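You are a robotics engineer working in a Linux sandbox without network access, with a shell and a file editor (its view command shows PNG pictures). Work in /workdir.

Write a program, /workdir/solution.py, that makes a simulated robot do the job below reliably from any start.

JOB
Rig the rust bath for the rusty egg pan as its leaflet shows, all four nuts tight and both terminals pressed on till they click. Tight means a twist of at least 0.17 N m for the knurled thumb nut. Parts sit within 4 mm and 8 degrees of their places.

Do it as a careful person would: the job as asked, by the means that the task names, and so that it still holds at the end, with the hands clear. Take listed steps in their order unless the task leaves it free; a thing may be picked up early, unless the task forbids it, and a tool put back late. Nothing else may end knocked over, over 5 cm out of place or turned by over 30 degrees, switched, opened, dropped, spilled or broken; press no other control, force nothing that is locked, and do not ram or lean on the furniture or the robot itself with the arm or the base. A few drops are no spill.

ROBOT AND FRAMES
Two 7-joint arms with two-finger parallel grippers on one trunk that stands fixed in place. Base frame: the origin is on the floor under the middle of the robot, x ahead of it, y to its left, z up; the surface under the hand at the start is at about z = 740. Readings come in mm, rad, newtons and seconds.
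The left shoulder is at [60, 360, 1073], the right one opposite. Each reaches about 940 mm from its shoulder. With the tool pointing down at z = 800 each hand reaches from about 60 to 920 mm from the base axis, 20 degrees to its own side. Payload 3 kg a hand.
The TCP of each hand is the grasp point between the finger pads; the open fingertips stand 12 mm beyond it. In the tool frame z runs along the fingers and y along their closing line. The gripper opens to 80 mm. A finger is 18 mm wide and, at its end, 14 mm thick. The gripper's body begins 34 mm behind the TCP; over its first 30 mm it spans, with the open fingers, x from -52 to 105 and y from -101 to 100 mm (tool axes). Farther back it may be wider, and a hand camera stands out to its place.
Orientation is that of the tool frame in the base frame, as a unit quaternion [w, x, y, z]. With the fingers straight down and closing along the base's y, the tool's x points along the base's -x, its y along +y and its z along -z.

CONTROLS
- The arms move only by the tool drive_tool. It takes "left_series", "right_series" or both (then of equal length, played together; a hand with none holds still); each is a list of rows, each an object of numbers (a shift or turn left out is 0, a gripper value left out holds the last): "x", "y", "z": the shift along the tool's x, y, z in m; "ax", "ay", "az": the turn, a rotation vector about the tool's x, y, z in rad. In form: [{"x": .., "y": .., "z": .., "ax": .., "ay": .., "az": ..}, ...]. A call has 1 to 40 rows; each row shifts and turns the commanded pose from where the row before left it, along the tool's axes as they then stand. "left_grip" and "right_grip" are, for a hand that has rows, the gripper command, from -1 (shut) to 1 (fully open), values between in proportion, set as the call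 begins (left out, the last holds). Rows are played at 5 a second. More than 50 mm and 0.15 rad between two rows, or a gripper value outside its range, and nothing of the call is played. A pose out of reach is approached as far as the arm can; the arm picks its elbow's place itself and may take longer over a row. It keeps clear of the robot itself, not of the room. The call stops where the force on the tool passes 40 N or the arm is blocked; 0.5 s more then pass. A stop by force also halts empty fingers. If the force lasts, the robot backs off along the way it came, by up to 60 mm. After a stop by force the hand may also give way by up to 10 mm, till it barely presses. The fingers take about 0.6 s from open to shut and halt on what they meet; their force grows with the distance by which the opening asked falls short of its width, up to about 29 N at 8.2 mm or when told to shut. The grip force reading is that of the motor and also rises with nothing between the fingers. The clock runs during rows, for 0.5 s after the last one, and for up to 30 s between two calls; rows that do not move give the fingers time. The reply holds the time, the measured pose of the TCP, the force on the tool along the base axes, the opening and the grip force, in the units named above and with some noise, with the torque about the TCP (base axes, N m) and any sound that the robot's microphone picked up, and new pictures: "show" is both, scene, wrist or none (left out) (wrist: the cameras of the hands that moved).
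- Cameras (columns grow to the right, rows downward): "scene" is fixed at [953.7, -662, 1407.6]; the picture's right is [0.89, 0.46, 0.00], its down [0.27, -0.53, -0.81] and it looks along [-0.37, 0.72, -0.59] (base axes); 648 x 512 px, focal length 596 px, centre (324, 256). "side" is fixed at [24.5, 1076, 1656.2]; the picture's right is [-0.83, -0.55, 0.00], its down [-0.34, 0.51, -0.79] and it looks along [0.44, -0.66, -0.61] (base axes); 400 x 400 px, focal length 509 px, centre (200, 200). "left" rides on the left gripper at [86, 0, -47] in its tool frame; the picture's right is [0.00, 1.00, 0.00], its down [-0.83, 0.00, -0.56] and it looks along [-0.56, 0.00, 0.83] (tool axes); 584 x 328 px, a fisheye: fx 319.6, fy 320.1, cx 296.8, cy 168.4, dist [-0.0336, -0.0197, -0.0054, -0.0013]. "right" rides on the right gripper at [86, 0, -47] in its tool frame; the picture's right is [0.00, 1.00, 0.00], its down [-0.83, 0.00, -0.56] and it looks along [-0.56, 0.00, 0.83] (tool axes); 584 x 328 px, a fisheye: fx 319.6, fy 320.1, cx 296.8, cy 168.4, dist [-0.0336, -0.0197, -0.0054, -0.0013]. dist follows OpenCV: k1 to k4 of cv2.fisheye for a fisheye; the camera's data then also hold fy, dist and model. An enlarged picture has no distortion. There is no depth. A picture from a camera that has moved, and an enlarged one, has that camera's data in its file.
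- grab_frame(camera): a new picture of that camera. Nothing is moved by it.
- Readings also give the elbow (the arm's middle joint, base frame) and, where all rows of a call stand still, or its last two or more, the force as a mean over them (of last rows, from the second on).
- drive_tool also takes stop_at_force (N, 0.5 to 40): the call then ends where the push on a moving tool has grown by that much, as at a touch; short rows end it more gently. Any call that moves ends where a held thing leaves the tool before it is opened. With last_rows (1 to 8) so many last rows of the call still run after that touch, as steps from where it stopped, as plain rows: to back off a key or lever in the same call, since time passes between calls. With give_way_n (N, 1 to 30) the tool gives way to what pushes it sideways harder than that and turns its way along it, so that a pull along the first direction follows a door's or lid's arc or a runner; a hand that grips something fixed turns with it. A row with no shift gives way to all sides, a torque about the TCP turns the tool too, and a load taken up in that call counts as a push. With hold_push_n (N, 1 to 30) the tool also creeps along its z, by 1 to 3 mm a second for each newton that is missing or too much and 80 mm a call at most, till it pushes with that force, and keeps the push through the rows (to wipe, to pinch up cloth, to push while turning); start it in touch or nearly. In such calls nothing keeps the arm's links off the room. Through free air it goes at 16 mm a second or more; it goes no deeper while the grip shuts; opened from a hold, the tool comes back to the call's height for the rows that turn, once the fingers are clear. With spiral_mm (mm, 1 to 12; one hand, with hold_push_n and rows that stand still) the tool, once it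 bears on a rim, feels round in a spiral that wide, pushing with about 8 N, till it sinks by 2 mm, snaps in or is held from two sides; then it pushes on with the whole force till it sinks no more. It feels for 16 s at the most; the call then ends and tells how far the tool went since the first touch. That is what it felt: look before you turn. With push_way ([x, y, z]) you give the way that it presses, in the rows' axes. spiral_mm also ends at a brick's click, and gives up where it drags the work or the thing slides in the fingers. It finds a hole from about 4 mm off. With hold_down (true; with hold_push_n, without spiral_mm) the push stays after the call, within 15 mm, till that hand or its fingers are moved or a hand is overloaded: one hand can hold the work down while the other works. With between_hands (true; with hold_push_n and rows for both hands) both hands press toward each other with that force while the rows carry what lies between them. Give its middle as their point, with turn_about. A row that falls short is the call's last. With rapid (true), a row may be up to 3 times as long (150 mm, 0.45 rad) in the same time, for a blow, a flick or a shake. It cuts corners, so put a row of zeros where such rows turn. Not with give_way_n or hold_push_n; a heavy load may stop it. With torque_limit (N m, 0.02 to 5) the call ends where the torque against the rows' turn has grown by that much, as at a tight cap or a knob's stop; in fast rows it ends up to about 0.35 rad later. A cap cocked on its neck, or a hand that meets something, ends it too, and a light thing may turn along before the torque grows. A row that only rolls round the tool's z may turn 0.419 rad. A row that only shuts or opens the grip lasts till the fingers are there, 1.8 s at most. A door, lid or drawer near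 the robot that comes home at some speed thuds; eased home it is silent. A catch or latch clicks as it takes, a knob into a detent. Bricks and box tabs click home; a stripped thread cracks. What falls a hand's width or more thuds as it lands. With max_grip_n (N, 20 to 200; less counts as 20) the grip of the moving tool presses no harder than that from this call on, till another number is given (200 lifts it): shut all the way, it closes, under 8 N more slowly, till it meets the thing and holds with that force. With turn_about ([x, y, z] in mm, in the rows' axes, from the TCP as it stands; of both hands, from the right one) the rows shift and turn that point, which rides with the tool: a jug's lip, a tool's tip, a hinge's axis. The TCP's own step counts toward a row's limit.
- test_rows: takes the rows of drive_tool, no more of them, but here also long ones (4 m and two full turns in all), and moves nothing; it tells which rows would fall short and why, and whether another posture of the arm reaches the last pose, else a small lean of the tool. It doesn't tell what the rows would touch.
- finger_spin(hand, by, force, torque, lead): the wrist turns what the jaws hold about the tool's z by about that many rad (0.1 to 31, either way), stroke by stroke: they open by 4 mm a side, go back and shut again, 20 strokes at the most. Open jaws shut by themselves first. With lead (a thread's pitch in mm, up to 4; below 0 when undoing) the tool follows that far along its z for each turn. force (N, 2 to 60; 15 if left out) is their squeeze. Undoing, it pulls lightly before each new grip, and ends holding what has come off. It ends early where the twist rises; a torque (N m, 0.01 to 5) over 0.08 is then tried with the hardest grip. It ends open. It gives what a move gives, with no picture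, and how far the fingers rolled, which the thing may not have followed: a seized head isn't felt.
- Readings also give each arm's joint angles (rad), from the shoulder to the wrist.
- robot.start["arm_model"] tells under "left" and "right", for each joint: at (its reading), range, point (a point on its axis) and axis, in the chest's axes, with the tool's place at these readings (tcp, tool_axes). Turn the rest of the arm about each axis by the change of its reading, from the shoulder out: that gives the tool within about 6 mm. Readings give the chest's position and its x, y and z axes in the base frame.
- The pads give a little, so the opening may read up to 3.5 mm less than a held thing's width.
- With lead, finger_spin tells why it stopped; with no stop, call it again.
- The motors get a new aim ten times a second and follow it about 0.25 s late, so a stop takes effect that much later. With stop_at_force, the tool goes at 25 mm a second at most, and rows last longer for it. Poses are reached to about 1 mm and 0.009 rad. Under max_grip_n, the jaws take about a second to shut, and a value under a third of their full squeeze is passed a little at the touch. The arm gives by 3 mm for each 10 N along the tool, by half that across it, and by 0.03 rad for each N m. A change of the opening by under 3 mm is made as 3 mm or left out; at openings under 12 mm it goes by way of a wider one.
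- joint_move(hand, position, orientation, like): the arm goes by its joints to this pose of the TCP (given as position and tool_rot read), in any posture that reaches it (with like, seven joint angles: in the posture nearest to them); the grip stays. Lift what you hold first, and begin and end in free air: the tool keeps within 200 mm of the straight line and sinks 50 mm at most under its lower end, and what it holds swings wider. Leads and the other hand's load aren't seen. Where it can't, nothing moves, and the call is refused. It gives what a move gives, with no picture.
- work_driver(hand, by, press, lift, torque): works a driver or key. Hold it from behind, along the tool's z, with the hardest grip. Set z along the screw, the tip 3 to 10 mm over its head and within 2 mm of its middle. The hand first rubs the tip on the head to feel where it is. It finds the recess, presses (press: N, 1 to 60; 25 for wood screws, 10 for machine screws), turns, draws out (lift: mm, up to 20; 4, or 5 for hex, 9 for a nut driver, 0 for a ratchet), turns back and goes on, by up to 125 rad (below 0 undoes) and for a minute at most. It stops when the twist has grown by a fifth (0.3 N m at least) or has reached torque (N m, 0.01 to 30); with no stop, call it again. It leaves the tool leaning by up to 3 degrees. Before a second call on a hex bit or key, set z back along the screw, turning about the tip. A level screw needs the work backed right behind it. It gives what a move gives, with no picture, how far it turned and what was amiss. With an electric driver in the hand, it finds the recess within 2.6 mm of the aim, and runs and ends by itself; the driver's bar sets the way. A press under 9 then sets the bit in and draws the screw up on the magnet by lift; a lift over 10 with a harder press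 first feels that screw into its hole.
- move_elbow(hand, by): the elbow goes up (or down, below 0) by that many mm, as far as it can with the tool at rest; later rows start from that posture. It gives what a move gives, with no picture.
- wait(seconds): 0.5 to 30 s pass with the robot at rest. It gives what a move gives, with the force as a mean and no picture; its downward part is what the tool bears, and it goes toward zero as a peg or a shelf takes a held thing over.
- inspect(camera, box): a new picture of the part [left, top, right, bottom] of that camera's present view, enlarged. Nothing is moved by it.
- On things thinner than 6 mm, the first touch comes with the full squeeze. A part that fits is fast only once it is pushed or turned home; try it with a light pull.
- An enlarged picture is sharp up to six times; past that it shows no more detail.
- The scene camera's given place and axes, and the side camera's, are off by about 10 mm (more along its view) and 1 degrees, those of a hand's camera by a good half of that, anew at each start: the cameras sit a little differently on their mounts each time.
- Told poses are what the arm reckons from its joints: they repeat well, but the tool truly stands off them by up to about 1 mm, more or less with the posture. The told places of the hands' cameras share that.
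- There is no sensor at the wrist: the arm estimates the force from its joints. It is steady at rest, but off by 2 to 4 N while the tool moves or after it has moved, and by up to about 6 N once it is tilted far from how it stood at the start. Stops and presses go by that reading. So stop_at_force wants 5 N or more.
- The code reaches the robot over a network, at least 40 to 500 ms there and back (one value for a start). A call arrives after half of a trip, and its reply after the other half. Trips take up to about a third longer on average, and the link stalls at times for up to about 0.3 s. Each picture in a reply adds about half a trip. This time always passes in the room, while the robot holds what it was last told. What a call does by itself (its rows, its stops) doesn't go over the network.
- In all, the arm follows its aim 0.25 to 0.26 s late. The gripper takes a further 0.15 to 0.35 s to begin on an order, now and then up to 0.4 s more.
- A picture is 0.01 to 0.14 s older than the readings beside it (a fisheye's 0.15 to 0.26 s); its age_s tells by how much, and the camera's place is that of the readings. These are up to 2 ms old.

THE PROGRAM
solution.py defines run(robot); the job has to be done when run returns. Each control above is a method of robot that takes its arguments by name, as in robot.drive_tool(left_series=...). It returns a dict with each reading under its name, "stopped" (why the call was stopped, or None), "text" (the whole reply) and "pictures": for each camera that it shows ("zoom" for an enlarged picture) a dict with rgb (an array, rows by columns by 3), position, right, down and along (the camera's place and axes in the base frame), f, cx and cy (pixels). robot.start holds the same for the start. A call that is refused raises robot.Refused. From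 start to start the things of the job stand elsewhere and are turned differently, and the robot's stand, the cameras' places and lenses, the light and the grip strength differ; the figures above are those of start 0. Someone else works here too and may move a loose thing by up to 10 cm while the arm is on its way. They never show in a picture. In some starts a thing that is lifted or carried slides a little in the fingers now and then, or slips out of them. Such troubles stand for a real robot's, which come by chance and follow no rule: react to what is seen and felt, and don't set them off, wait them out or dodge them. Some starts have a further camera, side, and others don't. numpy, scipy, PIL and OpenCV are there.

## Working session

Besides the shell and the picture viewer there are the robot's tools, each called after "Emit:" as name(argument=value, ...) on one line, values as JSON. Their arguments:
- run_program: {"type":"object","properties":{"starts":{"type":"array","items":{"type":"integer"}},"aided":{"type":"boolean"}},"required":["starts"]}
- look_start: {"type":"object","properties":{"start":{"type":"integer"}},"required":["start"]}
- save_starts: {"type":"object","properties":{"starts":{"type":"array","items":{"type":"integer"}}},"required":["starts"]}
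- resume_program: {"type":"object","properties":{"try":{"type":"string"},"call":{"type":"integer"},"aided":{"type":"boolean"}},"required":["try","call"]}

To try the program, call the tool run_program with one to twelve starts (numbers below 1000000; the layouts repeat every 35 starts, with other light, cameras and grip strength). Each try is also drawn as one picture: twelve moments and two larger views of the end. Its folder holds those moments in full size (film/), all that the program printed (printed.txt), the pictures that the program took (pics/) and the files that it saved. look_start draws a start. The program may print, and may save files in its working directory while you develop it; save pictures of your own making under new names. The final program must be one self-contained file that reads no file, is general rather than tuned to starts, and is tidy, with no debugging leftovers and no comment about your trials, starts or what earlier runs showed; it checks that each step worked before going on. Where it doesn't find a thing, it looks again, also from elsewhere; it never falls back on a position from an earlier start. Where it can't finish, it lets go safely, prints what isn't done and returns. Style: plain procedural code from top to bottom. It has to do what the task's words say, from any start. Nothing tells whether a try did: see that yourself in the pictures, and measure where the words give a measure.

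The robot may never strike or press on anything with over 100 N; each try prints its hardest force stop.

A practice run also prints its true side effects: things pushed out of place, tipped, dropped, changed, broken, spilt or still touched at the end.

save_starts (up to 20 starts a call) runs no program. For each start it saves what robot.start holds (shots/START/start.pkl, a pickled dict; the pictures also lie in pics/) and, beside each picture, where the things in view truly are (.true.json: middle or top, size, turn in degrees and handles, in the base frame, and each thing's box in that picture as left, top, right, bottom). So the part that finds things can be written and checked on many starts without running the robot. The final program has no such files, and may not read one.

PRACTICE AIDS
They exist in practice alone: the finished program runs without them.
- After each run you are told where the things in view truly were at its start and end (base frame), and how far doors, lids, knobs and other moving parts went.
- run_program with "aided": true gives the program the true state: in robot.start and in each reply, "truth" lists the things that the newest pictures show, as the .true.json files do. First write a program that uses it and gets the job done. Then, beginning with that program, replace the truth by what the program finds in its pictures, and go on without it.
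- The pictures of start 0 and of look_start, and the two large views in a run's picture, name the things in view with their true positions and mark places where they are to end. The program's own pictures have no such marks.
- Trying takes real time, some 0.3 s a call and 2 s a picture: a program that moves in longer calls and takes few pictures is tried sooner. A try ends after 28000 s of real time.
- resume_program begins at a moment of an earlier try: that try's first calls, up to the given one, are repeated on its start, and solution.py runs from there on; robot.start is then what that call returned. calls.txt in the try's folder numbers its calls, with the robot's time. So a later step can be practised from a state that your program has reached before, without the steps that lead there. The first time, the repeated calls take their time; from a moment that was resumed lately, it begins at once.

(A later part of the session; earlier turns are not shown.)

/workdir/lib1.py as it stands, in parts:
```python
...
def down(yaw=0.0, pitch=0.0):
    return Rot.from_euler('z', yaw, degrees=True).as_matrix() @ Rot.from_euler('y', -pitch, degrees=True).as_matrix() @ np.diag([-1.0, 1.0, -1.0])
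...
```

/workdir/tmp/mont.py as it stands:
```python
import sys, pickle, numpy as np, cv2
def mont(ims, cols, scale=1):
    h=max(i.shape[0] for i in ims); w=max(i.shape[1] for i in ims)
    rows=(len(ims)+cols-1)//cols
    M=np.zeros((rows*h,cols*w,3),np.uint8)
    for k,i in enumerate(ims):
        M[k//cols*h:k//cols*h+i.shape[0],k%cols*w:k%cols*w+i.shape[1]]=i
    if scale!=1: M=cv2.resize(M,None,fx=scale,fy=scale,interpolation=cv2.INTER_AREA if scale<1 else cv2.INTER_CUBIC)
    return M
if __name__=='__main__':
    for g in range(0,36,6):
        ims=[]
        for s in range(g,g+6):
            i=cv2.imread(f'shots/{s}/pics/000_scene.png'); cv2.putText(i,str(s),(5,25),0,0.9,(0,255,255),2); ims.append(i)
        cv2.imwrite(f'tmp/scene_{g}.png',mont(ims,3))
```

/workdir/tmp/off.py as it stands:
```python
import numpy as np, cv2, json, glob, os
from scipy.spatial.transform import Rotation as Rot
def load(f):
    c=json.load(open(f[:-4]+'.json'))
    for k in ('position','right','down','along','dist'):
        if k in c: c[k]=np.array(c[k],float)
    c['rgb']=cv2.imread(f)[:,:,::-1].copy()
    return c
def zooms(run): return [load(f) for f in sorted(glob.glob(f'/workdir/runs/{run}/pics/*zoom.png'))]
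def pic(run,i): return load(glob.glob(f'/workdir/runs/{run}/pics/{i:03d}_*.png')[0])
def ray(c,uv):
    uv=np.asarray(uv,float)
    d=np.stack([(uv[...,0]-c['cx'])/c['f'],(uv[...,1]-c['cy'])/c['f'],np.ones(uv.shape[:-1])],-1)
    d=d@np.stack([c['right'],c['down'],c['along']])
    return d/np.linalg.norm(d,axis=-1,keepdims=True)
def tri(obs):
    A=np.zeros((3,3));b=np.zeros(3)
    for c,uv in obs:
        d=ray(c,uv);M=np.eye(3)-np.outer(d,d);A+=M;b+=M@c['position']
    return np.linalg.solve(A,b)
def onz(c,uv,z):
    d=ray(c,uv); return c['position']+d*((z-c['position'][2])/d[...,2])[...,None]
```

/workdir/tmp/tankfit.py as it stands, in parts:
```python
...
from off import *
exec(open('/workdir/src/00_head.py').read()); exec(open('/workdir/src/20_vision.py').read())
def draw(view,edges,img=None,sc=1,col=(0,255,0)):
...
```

View /workdir/tmp/a.png

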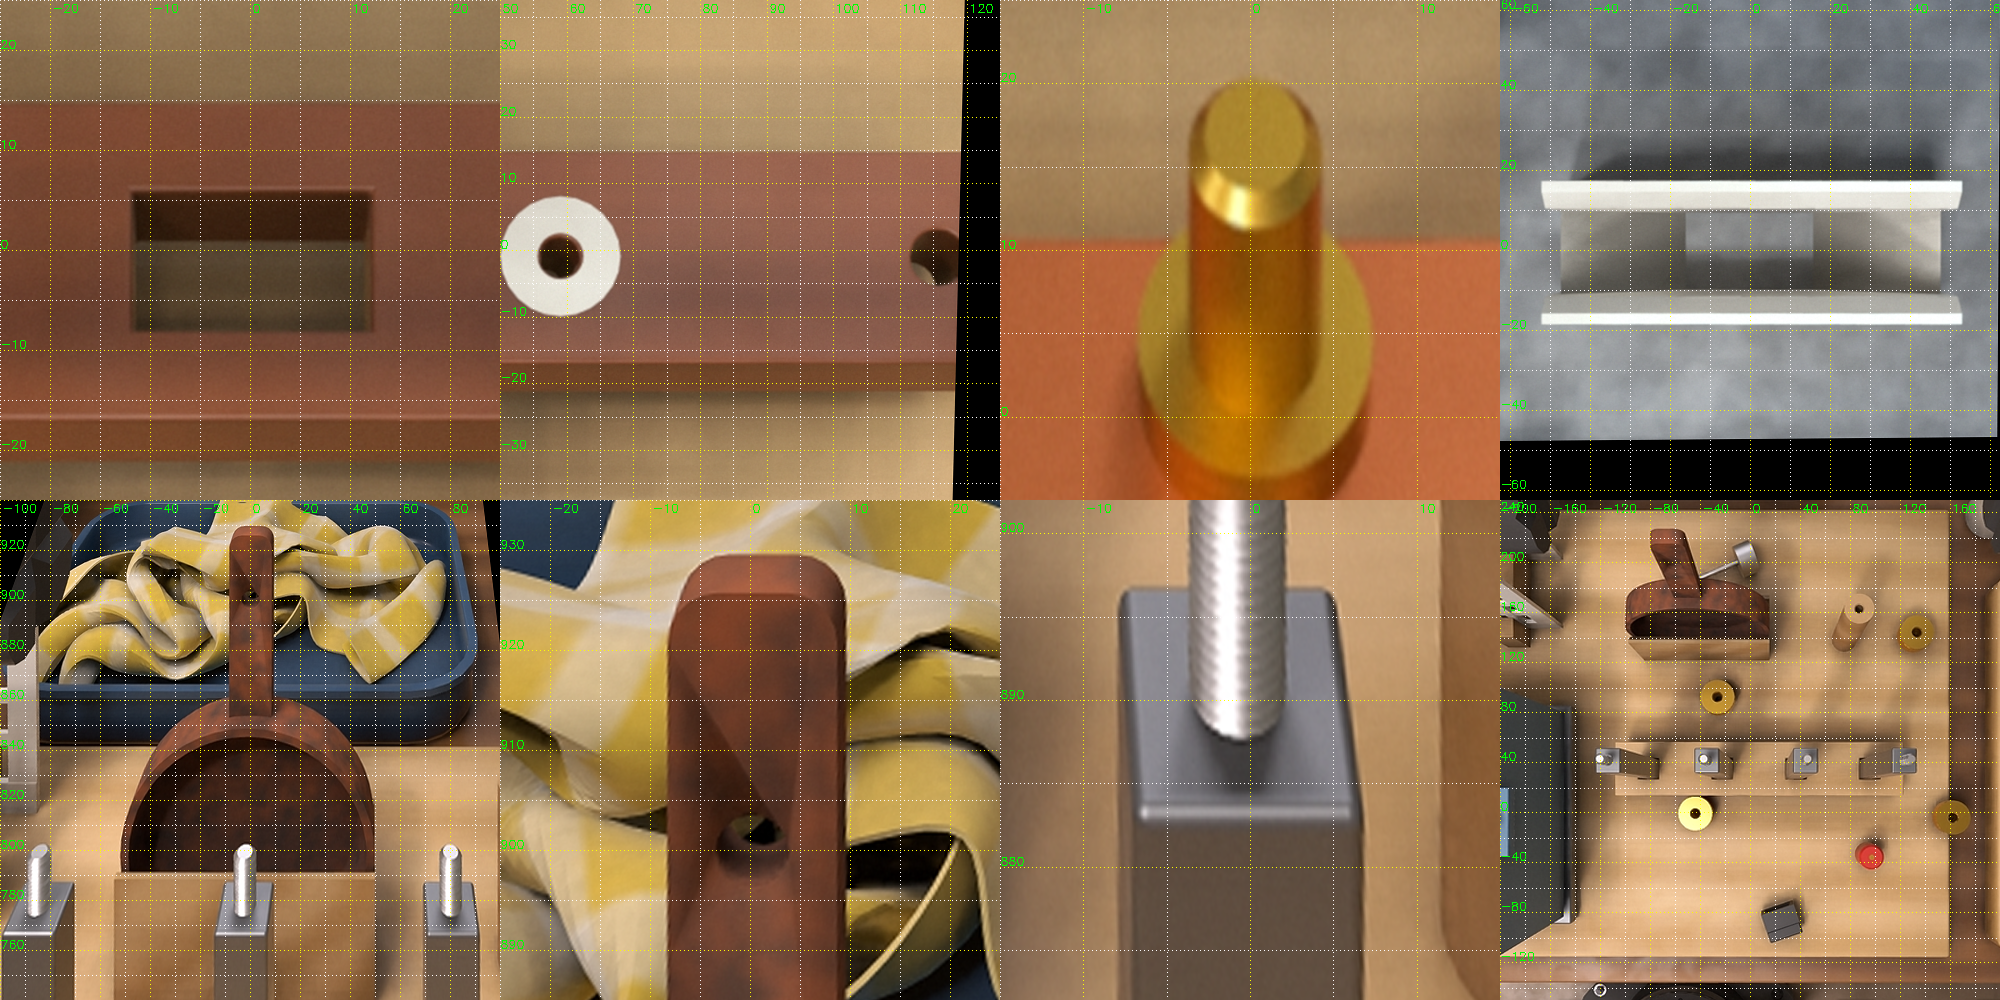

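```bash
cd /workdir; mkdir -p old; cp src/00_head.py old/00_head.py; cp src/20_vision.py old/20_vision.py; sed -i 's#/workdir/src/00_head.py#/workdir/old/00_head.py#; s#/workdir/src/20_vision.py#/workdir/old/20_vision.py#' tmp/tankfit.py
cat > src/00_head.py <<'EOF'
"""Rigs the rust bath for the egg pan as its leaflet shows.

Lengths are in mm. Poses are 4 x 4 matrices in the tank's frame: the origin lies on the board under the
middle of the tank, x points away from the tank's label, y along the tank to the left, z up.
"""
import itertools
import math

import cv2
import numpy as np
from numpy.linalg import inv, norm
from scipy.spatial.transform import Rotation

OTHER = {'left': 'right', 'right': 'left'}
SIDE = {'left': 1, 'right': -1}

LINK = {}       # the robot itself
NOW = {}        # the newest readings
AIM = {}        # per hand: the commanded pose in the base frame
BASE = {}       # per hand: the tank's frame in the base frame, as that arm reckons it
MOUNT = {}      # per hand: how its camera truly sits off its told place
PARTS = {}      # per part: its shape, its last known pose and the hand that holds it


class Trouble(Exception):
    """A step did not work."""


# ---------------------------------------------------------------- poses

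def frame(place=(0, 0, 0), turn=(0, 0, 0)):
    pose = np.eye(4)
    pose[:3, :3] = cv2.Rodrigues(np.array(turn, float))[0]
    pose[:3, 3] = place
    return pose


def shift(x=0.0, y=0.0, z=0.0):
    return frame((x, y, z))


def spin(axis, degrees):
    return frame(turn=math.radians(degrees) * np.eye(3)['xyz'.index(axis)])


def apply(pose, points):
    return np.asarray(points, float) @ pose[:3, :3].T + pose[:3, 3]


def turn_of(pose):
    return Rotation.from_matrix(pose[:3, :3]).as_rotvec()


def unit(vectors):
    return vectors / (norm(vectors, axis=-1, keepdims=True) + 1e-12)


def swing(a, b):
    """The least turn that takes direction a to direction b, as a rotation vector."""
    axis = np.cross(a, b)
    return unit(axis + [1e-12, 0, 0]) * math.atan2(norm(axis), np.dot(a, b))


def tilt_of(pose):
    return math.degrees(math.acos(np.clip(pose[2, 2], -1, 1)))


def downward(place=(0, 0, 0), yaw=0.0, pitch=0.0):
    """A tool pose. At yaw 0 the camera is on the robot's side; pitch lowers the camera's side of the hand."""
    return frame(place) @ spin('z', yaw) @ spin('y', 180 - pitch)


def lean_and_yaw(pose):
    """Splits a tool's orientation into its lean from the vertical and its yaw within the wrist's range."""
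    lean = swing([0, 0, -1], pose[:3, 2])
    level = frame(turn=-lean) @ pose
    return lean, (math.degrees(math.atan2(-level[1, 0], -level[0, 0])) + 110) % 360 - 110
EOF
cat > src/10_shapes.py <<'EOF'
# ---------------------------------------------------------------- shapes
# A shape has solids (pose, half sizes, round or not) and points along its edges.
# An edge point is a row of four vectors: its place, the edge's direction and the normals of the two faces.

def straight_edge(a, b, first, second):
    count = int(np.clip(norm(b - a) / 3, 6, 30))
    places = a + np.linspace(0.1, 0.9, count)[:, None] * (b - a) if count < 10 else np.linspace(a, b, count + 2)[1:-1]
    return np.array([[p, unit(b - a), first, second] for p in places])


def round_edge(radius, z, facing):
    angles = np.linspace(0, 2 * np.pi, int(np.clip(4 * radius, 20, 72)), endpoint=False)
    out = np.column_stack([np.cos(angles), np.sin(angles), 0 * angles])
    return np.array([[radius * n + [0, 0, z], [-n[1], n[0], 0], [0, 0, facing], n] for n in out])


def moved(shape, pose):
    edges = shape['edges'] @ pose[:3, :3].T
    edges[:, 0] += pose[:3, 3]
    return {'solids': [(pose @ at, half, is_round) for at, half, is_round in shape['solids']], 'edges': edges}


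def joined(*shapes):
    return {'solids': [solid for shape in shapes for solid in shape['solids']],
            'edges': np.concatenate([shape['edges'] for shape in shapes])}


def block(x, y, z):
    """A box between the given pairs of limits."""
    low, high = np.sort([x, y, z], axis=1).T.astype(float)
    half, axes, edges = (high - low) / 2, np.eye(3), []
    for k, i, j in itertools.product(range(3), (-1, 1), (-1, 1)):
        first, second = i * axes[k - 1], j * axes[k - 2]
        middle = (first + second) * half
        edges.append(straight_edge(middle - axes[k] * half, middle + axes[k] * half, first, second))
    return moved({'solids': [(np.eye(4), half, False)], 'edges': np.concatenate(edges)}, frame((low + high) / 2))


def rod(diameter, z, x=0.0, y=0.0):
    """An upright cylinder between the given pair of heights."""
    radius, half = diameter / 2, (z[1] - z[0]) / 2
    edges = np.concatenate([round_edge(radius, half, 1), round_edge(radius, -half, -1)])
    return moved({'solids': [(np.eye(4), np.array([radius, radius, half]), True)], 'edges': edges}, shift(x, y, z[0] + half))


def opening(size, z, x=0.0, y=0.0, facing=1):
    """The rim of a round or rectangular hole in a level face."""
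    if np.isscalar(size):
        edges = round_edge(size / 2, 0, facing)
    else:
        corners = np.array([[1, 1, 0], [-1, 1, 0], [-1, -1, 0], [1, -1, 0]]) * [size[0] / 2, size[1] / 2, 0]
        edges = np.concatenate([straight_edge(corners[k - 1], corners[k], [0, 0, facing], [0, 0, facing]) for k in range(4)])
    edges[:, 3] = edges[:, 2]
    return moved({'solids': [], 'edges': edges}, shift(x, y, z))


def mere_bulk(shape):
    return dict(shape, edges=shape['edges'][:0])


def mere_edges(shape, keep=None):
    return {'solids': [], 'edges': shape['edges'] if keep is None else shape['edges'][keep(*shape['edges'][:, 0].T)]}


def around(size, middle=0.0):
    return middle - size / 2, middle + size / 2


def hidden(points, eye, solids, swell=0.0):
    """Which of the points the solids hide from the eye."""
    result = np.zeros(len(points), bool)
    for at, half, is_round in solids:
        half = half + swell
        start = (points - at[:3, 3]) @ at[:3, :3]
        way = (eye - points) @ at[:3, :3] + 1e-9
        first, last = np.sort([(-half - start) / way, (half - start) / way], axis=0)
        enter, leave = np.maximum(first.max(1), 0), np.minimum(last.min(1), 1)
        if is_round:
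            nearest = np.clip(-(start[:, :2] * way[:, :2]).sum(1) / (way[:, :2] ** 2).sum(1), enter, leave)
            leave = np.where(norm(start[:, :2] + nearest[:, None] * way[:, :2], axis=1) < half[0], leave, -1)
        result |= enter < leave
    return result


def clearance(points, solids):
    """The least distance from the points to the solids; below zero where one lies inside."""
    least = 99.0
    for at, half, is_round in solids:
        local = np.abs((points - at[:3, 3]) @ at[:3, :3])
        past = np.column_stack([np.hypot(local[:, 0], local[:, 1]) - half[0], local[:, 2] - half[2]]) if is_round else local - half
        least = min(least, (norm(np.maximum(past, 0), axis=1) + np.minimum(past.max(1), 0)).min())
    return least
EOF
cat > src/15_kit.py <<'EOF'
# ---------------------------------------------------------------- the kit and the hand

RIM = 119.1
CORNERS = [(58, 90), (-58, 90), (58, -90), (-58, -90)]
SIGNS = (1, -1)

TANK_BODY = block(around(158.2), around(232.1), (6, RIM))
TANK_RIM = mere_edges(TANK_BODY, lambda x, y, z: (z > RIM - 1) & (abs(x) > 23))
TANK = joined(
    TANK_RIM,
    mere_edges(opening((148.5, 222), RIM), lambda x, y, z: (abs(y) < 75)),
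    *[opening((23.7, 23.7), RIM, x, y) for x, y in CORNERS],
    *[opening((15, 15), RIM - 2.6, x, y) for x, y in CORNERS],
    *[mere_edges(opening((40, 15.4), RIM, 0, s * 116), lambda x, y, z: abs(y) > 123) for s in SIGNS],
    *[mere_bulk(block((s * 74.3, s * 79), around(232), (0, RIM))) for s in SIGNS],
    *[mere_bulk(block(around(158), (s * 111, s * 116), (0, RIM))) for s in SIGNS])

TOLD_CAMERA = shift(85.7, 0, -47.1) @ spin('y', -34.21) @ spin('z', 90)
PAD = joined(*[{'solids': [], 'edges': straight_edge(np.array(a), np.array(b), first, second)} for a, b, first, second in (
    ((8.7, 9.12, -4), (8.7, 9.12, 11), (1, 0, 0), (0, 1, 0)),
    ((7.5, 8.5, 11.85), (7.5, 1, 11.85), (1, 0, 0), (0, 0, 1)),
    ((-8, 8.2, -5), (8, 8.2, -5), (0, -1, 0), (0, 1, -1)),
    ((-8.7, 2.5, -4.87), (-8.7, 8.5, -4.87), (0, 0, -1), (-1, 0, 0)))])
FINGER = joined(block(around(17.4), (0, 13.5), (-5, 12)), block(around(19), (3, 19), (-14, -5)), block(around(21), (3, 26), (-36, -14)))
PALM = joined(block(around(56), around(202), (-105, -34)), block((-52, -25), around(40), (-82, -36)),
              block((66, 105), around(44), (-82, -36)), block((25, 70), around(16), (-95, -62)), rod(100, (-230, -105)))


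def both_fingers(shape, width):
    one = moved(shape, shift(y=width / 2))
    return joined(one, moved(one, np.diag([1.0, -1, 1, 1])))
EOF
cat > src/20_vision.py <<'EOF'
# ---------------------------------------------------------------- cameras

def make_view(picture, hand=None):
    """A picture with its camera. A hand's picture is put into the tank's frame by that hand's calibration."""
    told = frame(picture['position'])
    told[:3, :3] = Rotation.from_matrix(np.column_stack([picture['right'], picture['down'], picture['along']])).as_matrix()
    view = {key: picture[key] for key in ('rgb', 'f', 'cx', 'cy', 'fy', 'dist') if key in picture}
    view['smooth'] = cv2.GaussianBlur(np.sqrt(picture['rgb'].astype(np.float32) / 255 + 0.01), (0, 0), 1.0)
    view.update(told=told, pose=told, blockers=[])
    if hand:
        view['told_tool'] = told_pose(hand)
        view['pose'] = inv(BASE[hand]) @ camera_pose(view, MOUNT[hand])
        view['blockers'] = [solid for either in BASE for solid in hand_shape(either, either != hand)['solids']]
    return view


def camera_pose(view, mount):
    return view['told_tool'] @ mount @ inv(view['told_tool']) @ view['told']


def project(view, points):
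    local = (np.asarray(points, float) - view['pose'][:3, 3]) @ view['pose'][:3, :3]
    if 'dist' in view:
        radius = np.hypot(local[..., 0], local[..., 1]) + 1e-9
        angle = np.arctan2(radius, local[..., 2])
        scale = np.where(angle < 1.2, angle * np.polyval([*view['dist'][::-1], 1], angle ** 2), 1e3) / radius
    else:
        scale = 1 / np.maximum(local[..., 2], 1e-3)
    return np.stack([view['cx'] - 0.5 + view['f'] * scale * local[..., 0],
                     view['cy'] - 0.5 + view.get('fy', view['f']) * scale * local[..., 1]], -1)


def rays(view, pixels):
    flat = (np.asarray(pixels, float) + 0.5 - [view['cx'], view['cy']]) / view['f']
    return unit(np.concatenate([flat, np.ones_like(flat[..., :1])], -1) @ view['pose'][:3, :3].T)


def on_level(view, pixels, z):
    way, eye = rays(view, pixels), view['pose'][:3, 3]
    return eye + way * ((z - eye[2]) / way[..., 2])[..., None]


def in_picture(view, pixels, margin=0.0):
    size = np.array(view['rgb'].shape[1::-1])
    return ((pixels >= margin) & (pixels <= size - 1 - margin)).all(-1)


def sample(image, pixels):
    grid = np.asarray(pixels, np.float32)
    return cv2.remap(image, grid[..., 0], grid[..., 1], cv2.INTER_LINEAR, borderMode=cv2.BORDER_REPLICATE)


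def blueness(view):
    colour = view['smooth']
    return 3 * (colour[..., 2] - colour[..., 0]) / colour.sum(2)


def darkness(view):
    return -0.3 * np.log(view['smooth'].mean(2))


# ---------------------------------------------------------------- fitting shapes to pictures

def visible_edges(view, shape, pose):
    """The shape's edge points in view, in its own frame; only its outline where the view has a cue."""
    eye = apply(inv(pose), view['pose'][:3, 3])
    edges = shape['edges']
    facing = np.einsum('nk,nfk->nf', eye - edges[:, 0], edges[:, 2:]) > 0
    found = [edges[facing.sum(1) == 1 if 'cue' in view else facing.any(1)]]
    for at, half, is_round in shape['solids']:
        local = apply(inv(at), eye)
        if is_round and len(edges) and norm(local[:2]) > 1.05 * half[0]:
            for sign in SIGNS:
                angle = math.atan2(local[1], local[0]) + sign * math.acos(half[0] / norm(local[:2]))
                out = at[:3, :3] @ [math.cos(angle), math.sin(angle), 0]
                middle, length = at[:3, 3] + half[0] * out, half[2] * at[:3, 2]
                found.append(straight_edge(middle - length, middle + length, out, out))
    edges = np.concatenate(found)
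    edges = edges[~hidden(edges[:, 0] + 0.1 * (edges[:, 2] + edges[:, 3]), eye, shape['solids'], -0.05)]
    places = apply(pose, edges[:, 0])
    return edges[in_picture(view, project(view, places), 4) & ~hidden(places, view['pose'][:3, 3], view['blockers'], 0.5)]


def search_edges(view, edges, pose, reach):
    """For each edge point the sharpest change of colour within `reach` mm across it."""
    places = apply(pose, edges[:, 0])
    pixels = project(view, places)
    along = unit(project(view, apply(pose, edges[:, 0] + 0.1 * edges[:, 1])) - pixels)
    outward = project(view, apply(pose, edges[:, 0] + 0.1 * (edges[:, 2] + edges[:, 3]))) - pixels
    across = along[:, ::-1] * [1, -1]
    across[(across * outward).sum(1) < 0] *= -1
    scale = view['f'] / norm(places - view['pose'][:3, 3], axis=1)
    stride = np.maximum(1.0, scale / 6)
    span = np.maximum(reach * scale / stride, 2.0)[:, None]
    steps = np.arange(-int(span.max()) - 3, int(span.max()) + 4)
    grid = pixels[:, None] + steps[None, :, None] * (across * stride[:, None])[:, None]
    profile = sum(sample(view.get('cue', view['smooth']), grid + k * along[:, None]) for k in (-2, 0, 2)) / 3
    change = (profile[:, 2:] - profile[:, :-2]) / 2
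    strength = np.maximum(-change, 0) if 'cue' in view else norm(change, axis=2)
    before, here, after, steps = strength[:, :-2], strength[:, 1:-1], strength[:, 2:], steps[2:-2]
    score = here * (here >= after) * (here > before) * (1 - 0.6 * (steps / span) ** 2) * (np.abs(steps) <= span + 0.5)
    best = np.arange(len(edges)), score.argmax(1)
    bend = np.minimum(before[best] - 2 * here[best] + after[best], -1e-9)
    offset = (steps[best[1]] + np.clip(0.5 * (before[best] - after[best]) / bend, -0.5, 0.5)) * stride
    return pixels + offset[:, None] * across, across, scale, np.clip((score[best] - 0.004) / 0.015, 0, 1)


def fit_edges(scene, spread, reaches):
    """Adjusts the parameters of scene(x) -> [(view, shape, pose)] till the shapes' edges lie on the pictures' edges.

    `spread` tells how far each parameter is expected to be from zero, `reaches` the search width in mm, round by
    round. Gives the parameters and the share of the edges in view that was found.
    """
    spread = np.array(spread, float)
    basis = np.diag(spread)[spread > 0]
    x = np.zeros(len(basis))
    for reach in reaches:
        entries = scene(x @ basis)
        models = [visible_edges(*entry) for entry in entries]
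        if sum(len(edges) for edges in models) < 12:
            return x @ basis, 0.0
        found = [search_edges(view, edges, pose, reach) for (view, _, pose), edges in zip(entries, models) if len(edges)]
        spots, across, scale, weight = (np.concatenate(column) for column in zip(*found))

        def misses(y):
            pixels = [project(view, apply(pose, edges[:, 0])) for (view, _, pose), edges in zip(scene(y @ basis), models)]
            return ((np.concatenate(pixels) - spots) * across).sum(1) / scale

        miss = misses(x)
        slope = np.column_stack([(misses(x + 0.01 * nudge) - miss) * 100 for nudge in np.eye(len(x))])
        step = np.zeros(len(x))
        for softness in (0.6, 0.4, 0.25, 0.15, 0.15):
            noise = max(softness * reach, 0.12)
            trust = weight / (1 + ((miss + slope @ step) / noise) ** 2) ** 2 / (3 * noise) ** 2
            step = -np.linalg.solve(slope.T @ (slope * trust[:, None]) + np.eye(len(x)), slope.T @ (trust * miss) + x)
        x = x + step
    close = np.abs(miss + slope @ step) < np.maximum(0.4, 0.8 / scale)
    return x @ basis, float((np.minimum(2 * weight, 1) * close).mean())


def fit_pose(views, shape, guess, spread, reaches, pivot=None):
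    """The shape's pose and the quality of the fit. `spread` holds three shifts and three turns along the pivot's axes."""
    pivot = guess if pivot is None else pivot
    rest = inv(pivot) @ guess
    x, quality = fit_edges(lambda x: [(view, shape, pivot @ frame(x[:3], x[3:]) @ rest) for view in views], spread, reaches)
    return pivot @ frame(x[:3], x[3:]) @ rest, quality


def outline_contrast(view, shape, poses, gap):
    """For each pose of a convex shape: how much of its outline has the view's cue inside but not outside."""
    edges, turns, places = shape['edges'][::3], poses[:, :3, :3], poses[:, None, :3, 3]
    points = np.einsum('pij,nj->pni', turns, edges[:, 0]) + places
    normals = np.einsum('pij,nfj->pnfi', turns, edges[:, 2:])
    outline = (np.einsum('pni,pnfi->pnf', view['pose'][:3, 3] - points, normals) > 0).sum(2) == 1
    inner, outer = (project(view, points + sign * gap * normals.sum(2)) for sign in (-1, 1))
    contrast = np.clip((sample(view['cue'], inner) - sample(view['cue'], outer)) / 0.15, -1, 1)
    return (contrast * outline * in_picture(view, outer)).sum(1) / np.maximum(outline.sum(1), 1)
EOF
cat > src/30_motion.py <<'EOF'
# ---------------------------------------------------------------- moving and looking

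def call(control, **arguments):
    reply = getattr(LINK['robot'], control)(**arguments)
    NOW.update({key: value for key, value in reply.items() if key != 'pictures'})
    return reply


def told_pose(hand):
    w, x, y, z = NOW[hand + '_tool_rot']
    return frame(NOW[hand + '_position'], Rotation.from_quat([x, y, z, w]).as_rotvec())


def tool(hand):
    return inv(BASE[hand]) @ told_pose(hand)


def aimed(hand):
    return inv(BASE[hand]) @ AIM[hand]


def width(hand):
    return NOW[hand + '_gripper_width']


def hand_shape(hand, whole=True):
    fingers = both_fingers(FINGER, width(hand))
    return moved(joined(fingers, PALM) if whole else fingers, tool(hand))


def poses_between(start, goal, step):
    """The poses on the straight way, a row apart; the wrist turns the way round that stays within its range."""
    (lean0, yaw0), (lean1, yaw1) = lean_and_yaw(start), lean_and_yaw(goal)
    angle = norm(lean1 - lean0) + math.radians(abs(yaw1 - yaw0))
    count = max(1, math.ceil(max(norm(goal[:3, 3] - start[:3, 3]) / step, angle / min(0.14, step / 100))))
    return [frame((1 - t) * start[:3, 3] + t * goal[:3, 3], (1 - t) * lean0 + t * lean1) @ downward(yaw=(1 - t) * yaw0 + t * yaw1)
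            for t in np.arange(1, count + 1) / count]


def rows_for(start, poses):
    steps = [inv(a) @ b for a, b in zip([start] + poses, poses)]
    return [dict(zip(('x', 'y', 'z', 'ax', 'ay', 'az'), map(float, [*step[:3, 3] / 1000, *turn_of(step)]))) for step in steps]


def path_through(hand, goals, step):
    """The base-frame poses of the rows that lead through the goals, with a row of rest at each."""
    poses = [AIM[hand]]
    for goal in goals:
        poses += poses_between(poses[-1], BASE[hand] @ goal, step)
        poses.append(poses[-1])
    return poses[1:]


def move(hand, *goals, step=45.0, opening=None, **options):
    """Drives through the goals. Gives True where nothing stopped the hand."""
    if opening is not None:
        options[hand + '_grip'] = float(np.clip(opening / 40 - 1, -1, 1))
    poses = path_through(hand, goals, step)
    for first in range(0, len(poses), 40):
        batch = poses[first:first + 40]
        reply = call('drive_tool', **{hand + '_series': rows_for(AIM[hand], batch)}, **options)
        reached = told_pose(hand)
        if reply['stopped'] and 'stop_at_force' in options:
            track = [pose for a, b in zip([AIM[hand]] + batch, batch) for pose in poses_between(a, b, step / 30)]
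            AIM[hand] = min(track, key=lambda pose: norm(pose[:3, 3] - reached[:3, 3]))
            return False
        if reply['stopped'] or norm(reached[:3, 3] - batch[-1][:3, 3]) > 12:
            AIM[hand] = reached
            return False
        AIM[hand] = batch[-1]
    return True


def must_move(hand, *goals, **options):
    if not move(hand, *goals, **options):
        raise Trouble(f'the {hand} hand was stopped on its way')


def settle(hand, goal, within=0.25):
    """Brings the measured pose onto the goal, against the friction of the joints."""
    for _ in range(4):
        error = inv(tool(hand)) @ goal
        if norm(error[:3, 3]) < within and norm(turn_of(error)) < within / 100:
            return
        must_move(hand, aimed(hand) @ error)


def set_opening(hand, opening):
    call('drive_tool', **{hand + '_series': [{'z': 0.0}], hand + '_grip': float(np.clip(opening / 40 - 1, -1, 1))})


def reachable(hand, *goals):
    poses = [AIM[hand]]
    for goal in goals:
        poses += poses_between(poses[-1], BASE[hand] @ goal, 150)[2::3] + [BASE[hand] @ goal]
    try:
        return 'every row is in reach' in call('test_rows', **{hand + '_series': rows_for(poses[0], poses[1:])})['text']
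    except LINK['robot'].Refused:
        return False


def at_height(pose, z):
    return shift(z=z - pose[2, 3]) @ pose


def route(hand, goal, height):
    """The way to the goal: up to the given height, across and down."""
    start = aimed(hand)
    return [at_height(pose, height) for pose in (start, goal) if pose[2, 3] < height - 1] + [goal]


def travel(hand, goal, height=260.0, **options):
    must_move(hand, *route(hand, goal, height), **options)


def viewpoint(point, distance, yaw, pitch):
    """The tool pose that has the point in the middle of the hand camera's picture."""
    return downward(point, yaw, pitch) @ inv(frame(apply(TOLD_CAMERA, (0, 0, distance))))


def look(hand, point=None, size=0.0):
    """An enlarged picture of that hand's camera: `size` mm round the point, or else the widest square."""
    half, middle = 164, np.array([297, 164])
    if point is not None:
        camera = dict(LINK['lens'][hand], pose=tool(hand) @ MOUNT[hand] @ TOLD_CAMERA)
        half = int(np.clip(camera['f'] * math.atan2(size / 2, norm(point - camera['pose'][:3, 3])), 40, 164))
        middle = np.clip(project(camera, point), half, [584 - half, 328 - half]).astype(int)
    box = [int(v) for v in (*(middle - half), *(middle + half))]
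    return make_view(call('inspect', camera=hand, box=box)['pictures']['zoom'], hand)
EOF
cat > src/40_calibrate.py <<'EOF'
# ---------------------------------------------------------------- finding the tank and calibrating the hands on it

def likeliest_tank(views, poses, gap):
    scores = sum(outline_contrast(dict(view, cue=blueness(view)), TANK_BODY, np.array(poses), gap) for view in views)
    return [poses[i] for i in np.argsort(-scores)]


def tank_candidates(pictures):
    """Places in the base frame where the pictures show something like the blue tank, the likeliest first."""
    grid = [shift(x, y, 752) for x in range(250, 800, 12) for y in range(-350, 450, 12)]
    found = []
    for pose in likeliest_tank([make_view(picture) for picture in pictures.values()], grid, 10)[:400]:
        if all(norm(pose[:3, 3] - other[:3, 3]) > 70 for other in found):
            found.append(pose)
    return found[:3]


def finger_mount(view, mount):
    """The camera's mount as far as the open finger pads tell it."""
    dark, pads = dict(view, cue=darkness(view), blockers=[]), both_fingers(PAD, 80)

    def scene(x):
        return [(dict(dark, pose=camera_pose(view, mount @ frame(x))), pads, view['told_tool'])]

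    tries = [fit_edges(lambda x: scene(x + start), [5, 5, 5], (4, 3, 2, 1, 1)) + (start,)
             for start in np.vstack([np.zeros(3), 6 * np.eye(3), -6 * np.eye(3)])]
    x, _, start = max(tries, key=lambda result: result[1])
    return mount @ frame(x + start)


def fit_tank(views, base, mount, rough):
    """Fits the tank's frame and the camera's mount together to the tank and the finger pads in the views."""
    pads = both_fingers(PAD, 80)
    darks = [dict(view, cue=darkness(view), blockers=[]) for view in views]
    views = [dict(view, blockers=moved(both_fingers(FINGER, 80), view['told_tool'])['solids']) for view in views]
    views = [dict(view, cue=blueness(view)) for view in views] if rough else views

    def unpack(x):
        return base @ frame(x[:3], (0, 0, x[3])), mount @ frame(x[4:7], x[7:])

    def scene(x):
        tank, camera = unpack(x)
        return ([(dict(view, pose=camera_pose(view, camera)), TANK_RIM if rough else TANK, tank) for view in views]
                + [(dict(view, pose=camera_pose(view, camera)), pads, view['told_tool']) for view in darks] * 3)

    x, quality = fit_edges(scene, [10, 10, 3, 0.05, 3, 3, 3, 0.012, 0.012, 0.012], (10, 7, 5, 3, 2) if rough else (2, 1.5, 1, 1))
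    return (*unpack(x), quality)


def calibrate(hand):
    """Looks at the tank from four sides. Gives True where it was found; sets that hand's frame and mount."""
    views = []
    for yaw, pitch in ((0, -30), (-50, 0), (40, -5), (120, -5)):
        travel(hand, viewpoint((0, 0, 103), 265, yaw, pitch), opening=80)
        views.append(look(hand))
        if len(views) == 1:
            MOUNT[hand] = finger_mount(views[0], np.eye(4))
            grid = [shift(x, y) @ spin('z', turn) for x in range(-48, 49, 6) for y in range(-48, 49, 6) for turn in range(-21, 22, 3)]
            above = dict(views[0], pose=inv(BASE[hand]) @ camera_pose(views[0], MOUNT[hand]))
            BASE[hand] = BASE[hand] @ likeliest_tank([above], grid, 3)[0]
    base, mount, _ = fit_tank(views, BASE[hand], MOUNT[hand], True)
    base, mount, quality = fit_tank(views, base, mount, False)
    if quality > 0.55:
        BASE[hand], MOUNT[hand] = base, mount
    return quality > 0.55


def park(hand):
    travel(hand, downward((-40, SIDE[hand] * 400, 350), 0))


def find_tank(robot):
    LINK.update(robot=robot, lens={hand: make_view(robot.start['pictures'][hand]) for hand in OTHER})
    NOW.update({key: value for key, value in robot.start.items() if key != 'pictures'})
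    AIM.update({hand: told_pose(hand) for hand in OTHER})
    pictures = robot.start['pictures']
    for _ in range(2):
        for candidate in tank_candidates(pictures):
            BASE.update(left=candidate, right=candidate)
            MOUNT.update(left=np.eye(4), right=np.eye(4))
            park('right')
            found = calibrate('left')
            park('left')
            BASE['right'] = BASE['left']
            if found and calibrate('right'):
                return
        pictures = {camera: call('grab_frame', camera=camera)['pictures'][camera] for camera in pictures}
    raise Trouble('the tank was not found')
EOF
cat > tmp/lib.py <<'EOF'
# offline: load all src modules + drawing helpers
import sys,glob,os,json,pickle,time
sys.path.insert(0,'/workdir/tmp')
for _f in sorted(glob.glob('/workdir/src/*.py')): exec(compile(open(_f).read(),_f,'exec'))
from mont import mont
from off import load,zooms,pic
np.set_printoptions(suppress=True,linewidth=200,precision=2)
def draw(view,shape,pose,img=None,sc=1,col=(0,255,0)):
    img=cv2.resize(view['rgb'][:,:,::-1].copy(),None,fx=sc,fy=sc,interpolation=cv2.INTER_CUBIC) if img is None else img
    for u,v in project(view,apply(pose,visible_edges(view,shape,pose)[:,0])):
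        cv2.circle(img,(int(round(((u+.5)*sc-.5)*8)),int(round(((v+.5)*sc-.5)*8))),7,col,-1,cv2.LINE_AA,3)
    return img
def out(ims,cols,sc=1,name='a'): cv2.imwrite(f'/workdir/tmp/{name}.png',mont(ims,cols,sc))
def origin(s):
    b=[t for f in glob.glob(f'/workdir/shots/{s}/pics/000_*.true.json') for t in json.load(open(f))['things'] if 'bridge' in t['name']][0]['centre']
    return np.array([b[0]-127,b[1]-275,752])
EOF
cat > tmp/t1.py <<'EOF'
exec(open('/workdir/tmp/lib.py').read())
for s in range(37):
    st=pickle.load(open(f'/workdir/shots/{s}/start.pkl','rb')); t=time.time()
    c=tank_candidates(st['pictures'])
    print(s,[tuple((p[:2,3]-origin(s)[:2]).astype(int).tolist()) for p in c],round(time.time()-t,1),list(st['pictures']))
EOF
python3 tmp/t1.py
```

```text
0 [(-10, 1), (122, 1), (2, -83)] 0.9 ['scene', 'right', 'left', 'side']
1 [(-6, -13), (102, -13), (282, -157)] 0.9 ['scene', 'right', 'left', 'side']
2 [(4, 1), (76, 1), (-68, 1)] 0.9 ['scene', 'right', 'left', 'side']
3 [(4, -1), (124, -1), (-8, 83)] 0.8 ['scene', 'right', 'left', 'side']
4 [(6, -9), (6, 63), (78, 3)] 0.8 ['scene', 'right', 'left', 'side']
5 [(4, -1), (124, -13), (4, -73)] 0.8 ['scene', 'right', 'left', 'side']
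6 [(6, -1), (6, -73), (138, 11)] 0.8 ['scene', 'right', 'left', 'side']
7 [(-6, -1), (126, -1), (114, -97)] 0.8 ['scene', 'right', 'left', 'side']
8 [(-8, -7), (64, -7), (136, 5)] 0.8 ['scene', 'right', 'left', 'side']
9 [(6, -11), (126, -11), (246, -251)] 0.8 ['scene', 'right', 'left', 'side']
10 [(2, -9), (122, 3), (-10, -93)] 0.8 ['scene', 'right', 'left', 'side']
11 [(2, 3), (146, -9), (134, 63)] 0.8 ['scene', 'right', 'left', 'side']
12 [(-8, -1), (124, -1), (4, -85)] 0.9 ['scene', 'right', 'left', 'side']
13 [(4, 5), (76, 5), (148, -7)] 0.8 ['scene', 'right', 'left', 'side']
14 [(-6, -9), (126, -9), (6, -201)] 0.8 ['scene', 'right', 'left', 'side']
15 [(6, 11), (78, -1), (258, -109)] 0.9 ['scene', 'right', 'left', 'side']
16 [(4, 1), (124, 1), (-8, 73)] 0.9 ['scene', 'right', 'left', 'side']
17 [(2, 3), (74, 3), (134, -45)] 0.9 ['scene', 'right', 'left', 'side']
18 [(-6, 3), (114, -9), (6, -81)] 0.9 ['scene', 'right', 'left', 'side']
19 [(10, -9), (130, 3), (286, -69)] 0.9 ['scene', 'right', 'left', 'side']
20 [(6, 3), (138, -57), (234, -21)] 0.9 ['scene', 'right', 'left', 'side']
21 [(4, -11), (124, 1), (4, 61)] 0.9 ['scene', 'right', 'left', 'side']
22 [(4, -13), (136, -25), (4, 59)] 0.9 ['scene', 'right', 'left', 'side']
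23 [(4, -11), (76, -11), (148, -11)] 0.9 ['scene', 'right', 'left', 'side']
24 [(6, 5), (138, -7), (6, -67)] 0.9 ['scene', 'right', 'left', 'side']
25 [(6, 1), (78, 1), (6, -95)] 0.9 ['scene', 'right', 'left', 'side']
26 [(-6, -9), (6, -81), (138, -57)] 0.9 ['scene', 'right', 'left', 'side']
27 [(6, 15), (78, 3), (222, -45)] 0.9 ['scene', 'right', 'left', 'side']
28 [(6, 13), (138, -11), (126, 61)] 0.9 ['scene', 'right', 'left', 'side']
29 [(2, -9), (122, -9), (2, 75)] 0.9 ['scene', 'right', 'left', 'side']
30 [(2, 9), (122, 9), (-10, -111)] 0.9 ['scene', 'right', 'left', 'side']
31 [(-6, 3), (66, 3), (330, -213)] 0.9 ['scene', 'right', 'left', 'side']
32 [(16, 1), (160, 1), (4, -83)] 0.9 ['scene', 'right', 'left', 'side']
33 [(-8, 9), (4, -63), (124, -3)] 0.9 ['scene', 'right', 'left', 'side']
34 [(2, -9), (122, -9), (-10, -81)] 0.9 ['scene', 'right', 'left', 'side']
35 [(2, 1), (-10, 73), (74, 1)] 0.9 ['scene', 'right', 'left', 'side']
36 [(-6, 11), (114, 11), (126, 83)] 0.9 ['scene', 'right', 'left', 'side']
```

```bash
cd /workdir; mkdir -p dev
cat > dev/hooks.py <<'EOF'


# ================= DEV HOOKS =================
import pickle as _pk, base64 as _b64, traceback as _tb, time as _time
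np.set_printoptions(suppress=True, linewidth=200, precision=2)
_LOG = []; _N = [0]; _K = [0]
_STD = ('time_s', 'left_', 'right_', 'chest ')
def P(*a):
    print(f'[{_N[0]}]', *a)
def ps(T):
    return f'{np.round(T[:3,3],1)} {np.round(np.degrees(turn_of(T)),1)}'
_call0 = call
def call(control, **a):
    _N[0] += 1
    r = _call0(control, **a)
    rec = {k: v for k, v in r.items() if k not in ('pictures', 'text', 'truth')}
    rec['text'] = r.get('text')
    rec['pictures'] = {c: {k: v for k, v in p.items() if k != 'rgb'} for c, p in (r.get('pictures') or {}).items()}
    _LOG.append((_N[0], control, {k: v for k, v in a.items() if not k.endswith('series')}, rec))
    extra = [l for l in (r.get('text') or '').split('\n') if l and not l.startswith(_STD)]
    if control not in ('inspect', 'test_rows', 'grab_frame') and extra and DEV.get('verbose', 1):
        P('  >', control, ' | '.join(extra)[:400])
    return r
def overlay(views, shape, pose, guess=None, tag=''):
    ims = []
    for view in views:
        img = view['rgb'][:, :, ::-1].copy()
        for T, col in ((guess, (255, 0, 255)), (pose, (0, 255, 0))):
            if T is None: continue
            e = visible_edges(view, shape, T)
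            for u, v in project(view, apply(T, e[:, 0])):
                cv2.circle(img, (int(round(u * 8)), int(round(v * 8))), 7, col, -1, cv2.LINE_AA, 3)
        img = img[::-1, ::-1].copy()
        cv2.putText(img, f'{_N[0]} {tag}', (5, 20), 0, 0.6, (0, 255, 255), 2)
        ims.append(img)
    _K[0] += 1
    for i, img in enumerate(ims):
        cv2.imwrite(f'ov_{_N[0]:04d}_{_K[0]:03d}_{i}.jpg', img, [1, 88])
def checkpoint(name):
    state = dict(AIM=AIM, BASE=BASE, MOUNT=MOUNT, NOW={k: v for k, v in NOW.items() if k not in ('truth', 'arm_model')},
                 PARTS={n: {k: v for k, v in p.items() if k not in ('shape', 'kind')} for n, p in PARTS.items()}, N=_N[0],
                 lens={h: {k: v for k, v in l.items() if k not in ('rgb', 'smooth')} for h, l in LINK['lens'].items()})
    _pk.dump(state, open(f'state_{name}.pkl', 'wb'))
    P('=== checkpoint', name, 't', NOW.get('time_s'))
def restore(robot):
    state = _pk.loads(_b64.b64decode(DEV['state']))
    AIM.update(state['AIM']); BASE.update(state['BASE']); MOUNT.update(state['MOUNT']); NOW.update(state['NOW'])
    if 'lay_out_kit' in globals(): lay_out_kit()
    for n, p in state['PARTS'].items():
        if n in PARTS: PARTS[n].update(p)
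    _N[0] = state['N']; LINK.update(robot=robot, lens=state['lens'])
    NOW.update({k: v for k, v in robot.start.items() if k != 'pictures'})
EOF
cat > dev/tail.py <<'EOF'


_run0 = run
def run(robot):
    t0 = _time.process_time()
    try:
        _run0(robot)
    except Exception:
        print(_tb.format_exc())
    finally:
        P('end; cpu', round(_time.process_time() - t0, 1), 't', NOW.get('time_s'))
        _pk.dump(_LOG, open('log.pkl', 'wb'))
EOF
cat > build.py <<'EOF'
#!/usr/bin/env python3
"""build.py final | build.py dev [exp.py] [resume RUN STAGE] [k=v]"""
import sys, glob, base64, pickle
src = '\n\n'.join(open(f).read() for f in sorted(glob.glob('/workdir/src/*.py')))
a = sys.argv[1:]
if a[0] == 'dev':
    DEV = {}
    if 'resume' in a:
        i = a.index('resume'); run = sorted(glob.glob(f'/workdir/runs/{a[i+1]}*'))[-1]
        raw = open(glob.glob(f'{run}/**/state_{a[i+2]}.pkl', recursive=True)[0], 'rb').read()
        DEV.update(state=base64.b64encode(raw).decode(), stage=a[i+2])
        print('try', run.split('/')[-1], 'call', pickle.loads(raw)['N'])
    DEV.update({s.split('=')[0]: eval(s.split('=')[1]) for s in a if '=' in s})
    src += open('/workdir/dev/hooks.py').read() + f'\nDEV = {DEV!r}\n'
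    for s in a:
        if s.endswith('.py'): src += '\n' + open('/workdir/dev/' + s).read()
    src += open('/workdir/dev/tail.py').read()
compile(src, 'solution.py', 'exec')
open('/workdir/solution.py', 'w').write(src)
EOF
chmod +x build.py
cat >> src/15_kit.py <<'EOF'


PAN = joined(moved(rod(98, around(20)), shift(z=49) @ spin('y', 90)),
             moved(opening(90, -10, facing=-1), shift(z=49) @ spin('y', 90)),
             block(around(9), around(18), (97, 171)))
SCREEN = block(around(3), around(220), (0, 124))
ANODE = joined(block(around(14), around(14), (0, 132)), rod(6, (132, 146.5)))
EOF
cat > dev/e1.py <<'EOF'
def force(h): return np.array(NOW[h+'_ft_force'])
def seek(hand,shape,guess,point,size,yaw,pitch,spread,dist=220,tag=''):
    travel(hand,viewpoint(point,dist,yaw,pitch),opening=80)
    v=[look(hand,np.array(point,float),size)]
    T,q=fit_pose(v,shape,guess,spread,(5,3,2,1,1)); overlay(v,shape,T,guess,tag)
    P(tag,'found',ps(T),round(q,2)); return T
def take(hand,goal,op):
    travel(hand,goal@shift(z=-30),opening=op)
    move(hand,goal,step=10,stop_at_force=10); settle(hand,goal)
    P('at',ps(inv(goal)@tool(hand)),force(hand))
    set_opening(hand,0); P('grip',width(hand),NOW[hand+'_finger_force'],force(hand),ps(inv(goal)@tool(hand)))
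def both(hand,shape,guess,tag):
    mid=apply(guess,(0,0,70))
    v=[look(hand,mid,200),look(OTHER[hand],mid,260)]
    for vs in ([v[0]],[v[1]],v):
        T,q=fit_pose(vs,shape,guess,[3,0.3,3,0.005,0.05,0.005],(4,3,2,1,1),tool(hand))
        P(tag,'inhand',len(vs),ps(inv(tool(hand))@T@inv(guess)@tool(hand)),round(q,2))
    overlay(v,shape,T,guess,tag)
def put(hand,shape,inhand,target,above,tag):
    goal=target@inv(inhand)
    travel(hand,shift(z=above)@goal,height=345)
    settle(hand,shift(z=above)@goal)
    both(hand,shape,tool(hand)@inhand,tag)
    ok=move(hand,shift(z=-10)@aimed(hand)@shift(z=above),step=5,stop_at_force=8)
    P(tag,'down',ok,ps(tool(hand)@inhand),force(hand))
    set_opening(hand,width(hand)+10); P('open',force(hand))
    move(hand,shift(z=60)@aimed(hand),step=15)
def run(robot):
    find_tank(robot)
    for h in BASE: P(h,ps(BASE[h]),ps(MOUNT[h]))
    checkpoint('tank')
    h='right'
    travel('left',viewpoint((0,0,190),400,-90,25))
    T=seek(h,PAN,shift(140,-225,3),(140,-225,110),220,0,5,[3,3,.5,.03,.03,.03],280,'pan')
    g=downward(apply(T,(0,0,164)),0); take(h,g,45)
    inh=inv(downward((0,0,164),0))
    move(h,shift(z=60)@aimed(h),step=15)
    put(h,PAN,inh,shift(0,0,8),70,'pan')
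    for k,x in enumerate((35,)*4):
        y=-185-55*k
        T=seek(h,ANODE,shift(x,y,0),(x,y,110),110,0,0,[3,3,.3,.03,.03,.05],200,'anode')
        g=downward(apply(T,(0,0,125)),0); take(h,g,36)
        move(h,shift(z=40)@aimed(h),step=15)
        put(h,ANODE,inv(downward((0,0,125),0)),shift(*CORNERS[k],6),125,'anode')
        if k==0: break
    park(h); h='left'
    travel('right',viewpoint((0,0,190),400,60,25))
    for x,to in ((148,-33),(203,33)):
        T=seek(h,SCREEN,shift(x,0,0),(x,0,90),280,0,0,[3,3,.3,.01,.03,.03],260,'screen')
        G=downward((0,45,118),90)
        g=downward(apply(T,(0,45,118)),90); take(h,g,30)
        move(h,shift(z=40)@aimed(h),step=15)
        put(h,SCREEN,inv(G),shift(to,0,6),125,'screen')
    for yaw,pitch in ((0,-30),(-50,0),(40,-5)):
        travel(h,viewpoint((0,0,130),280,yaw,pitch),opening=80); look(h)
EOF
./build.py dev e1.py
```

```text
(no output)
```

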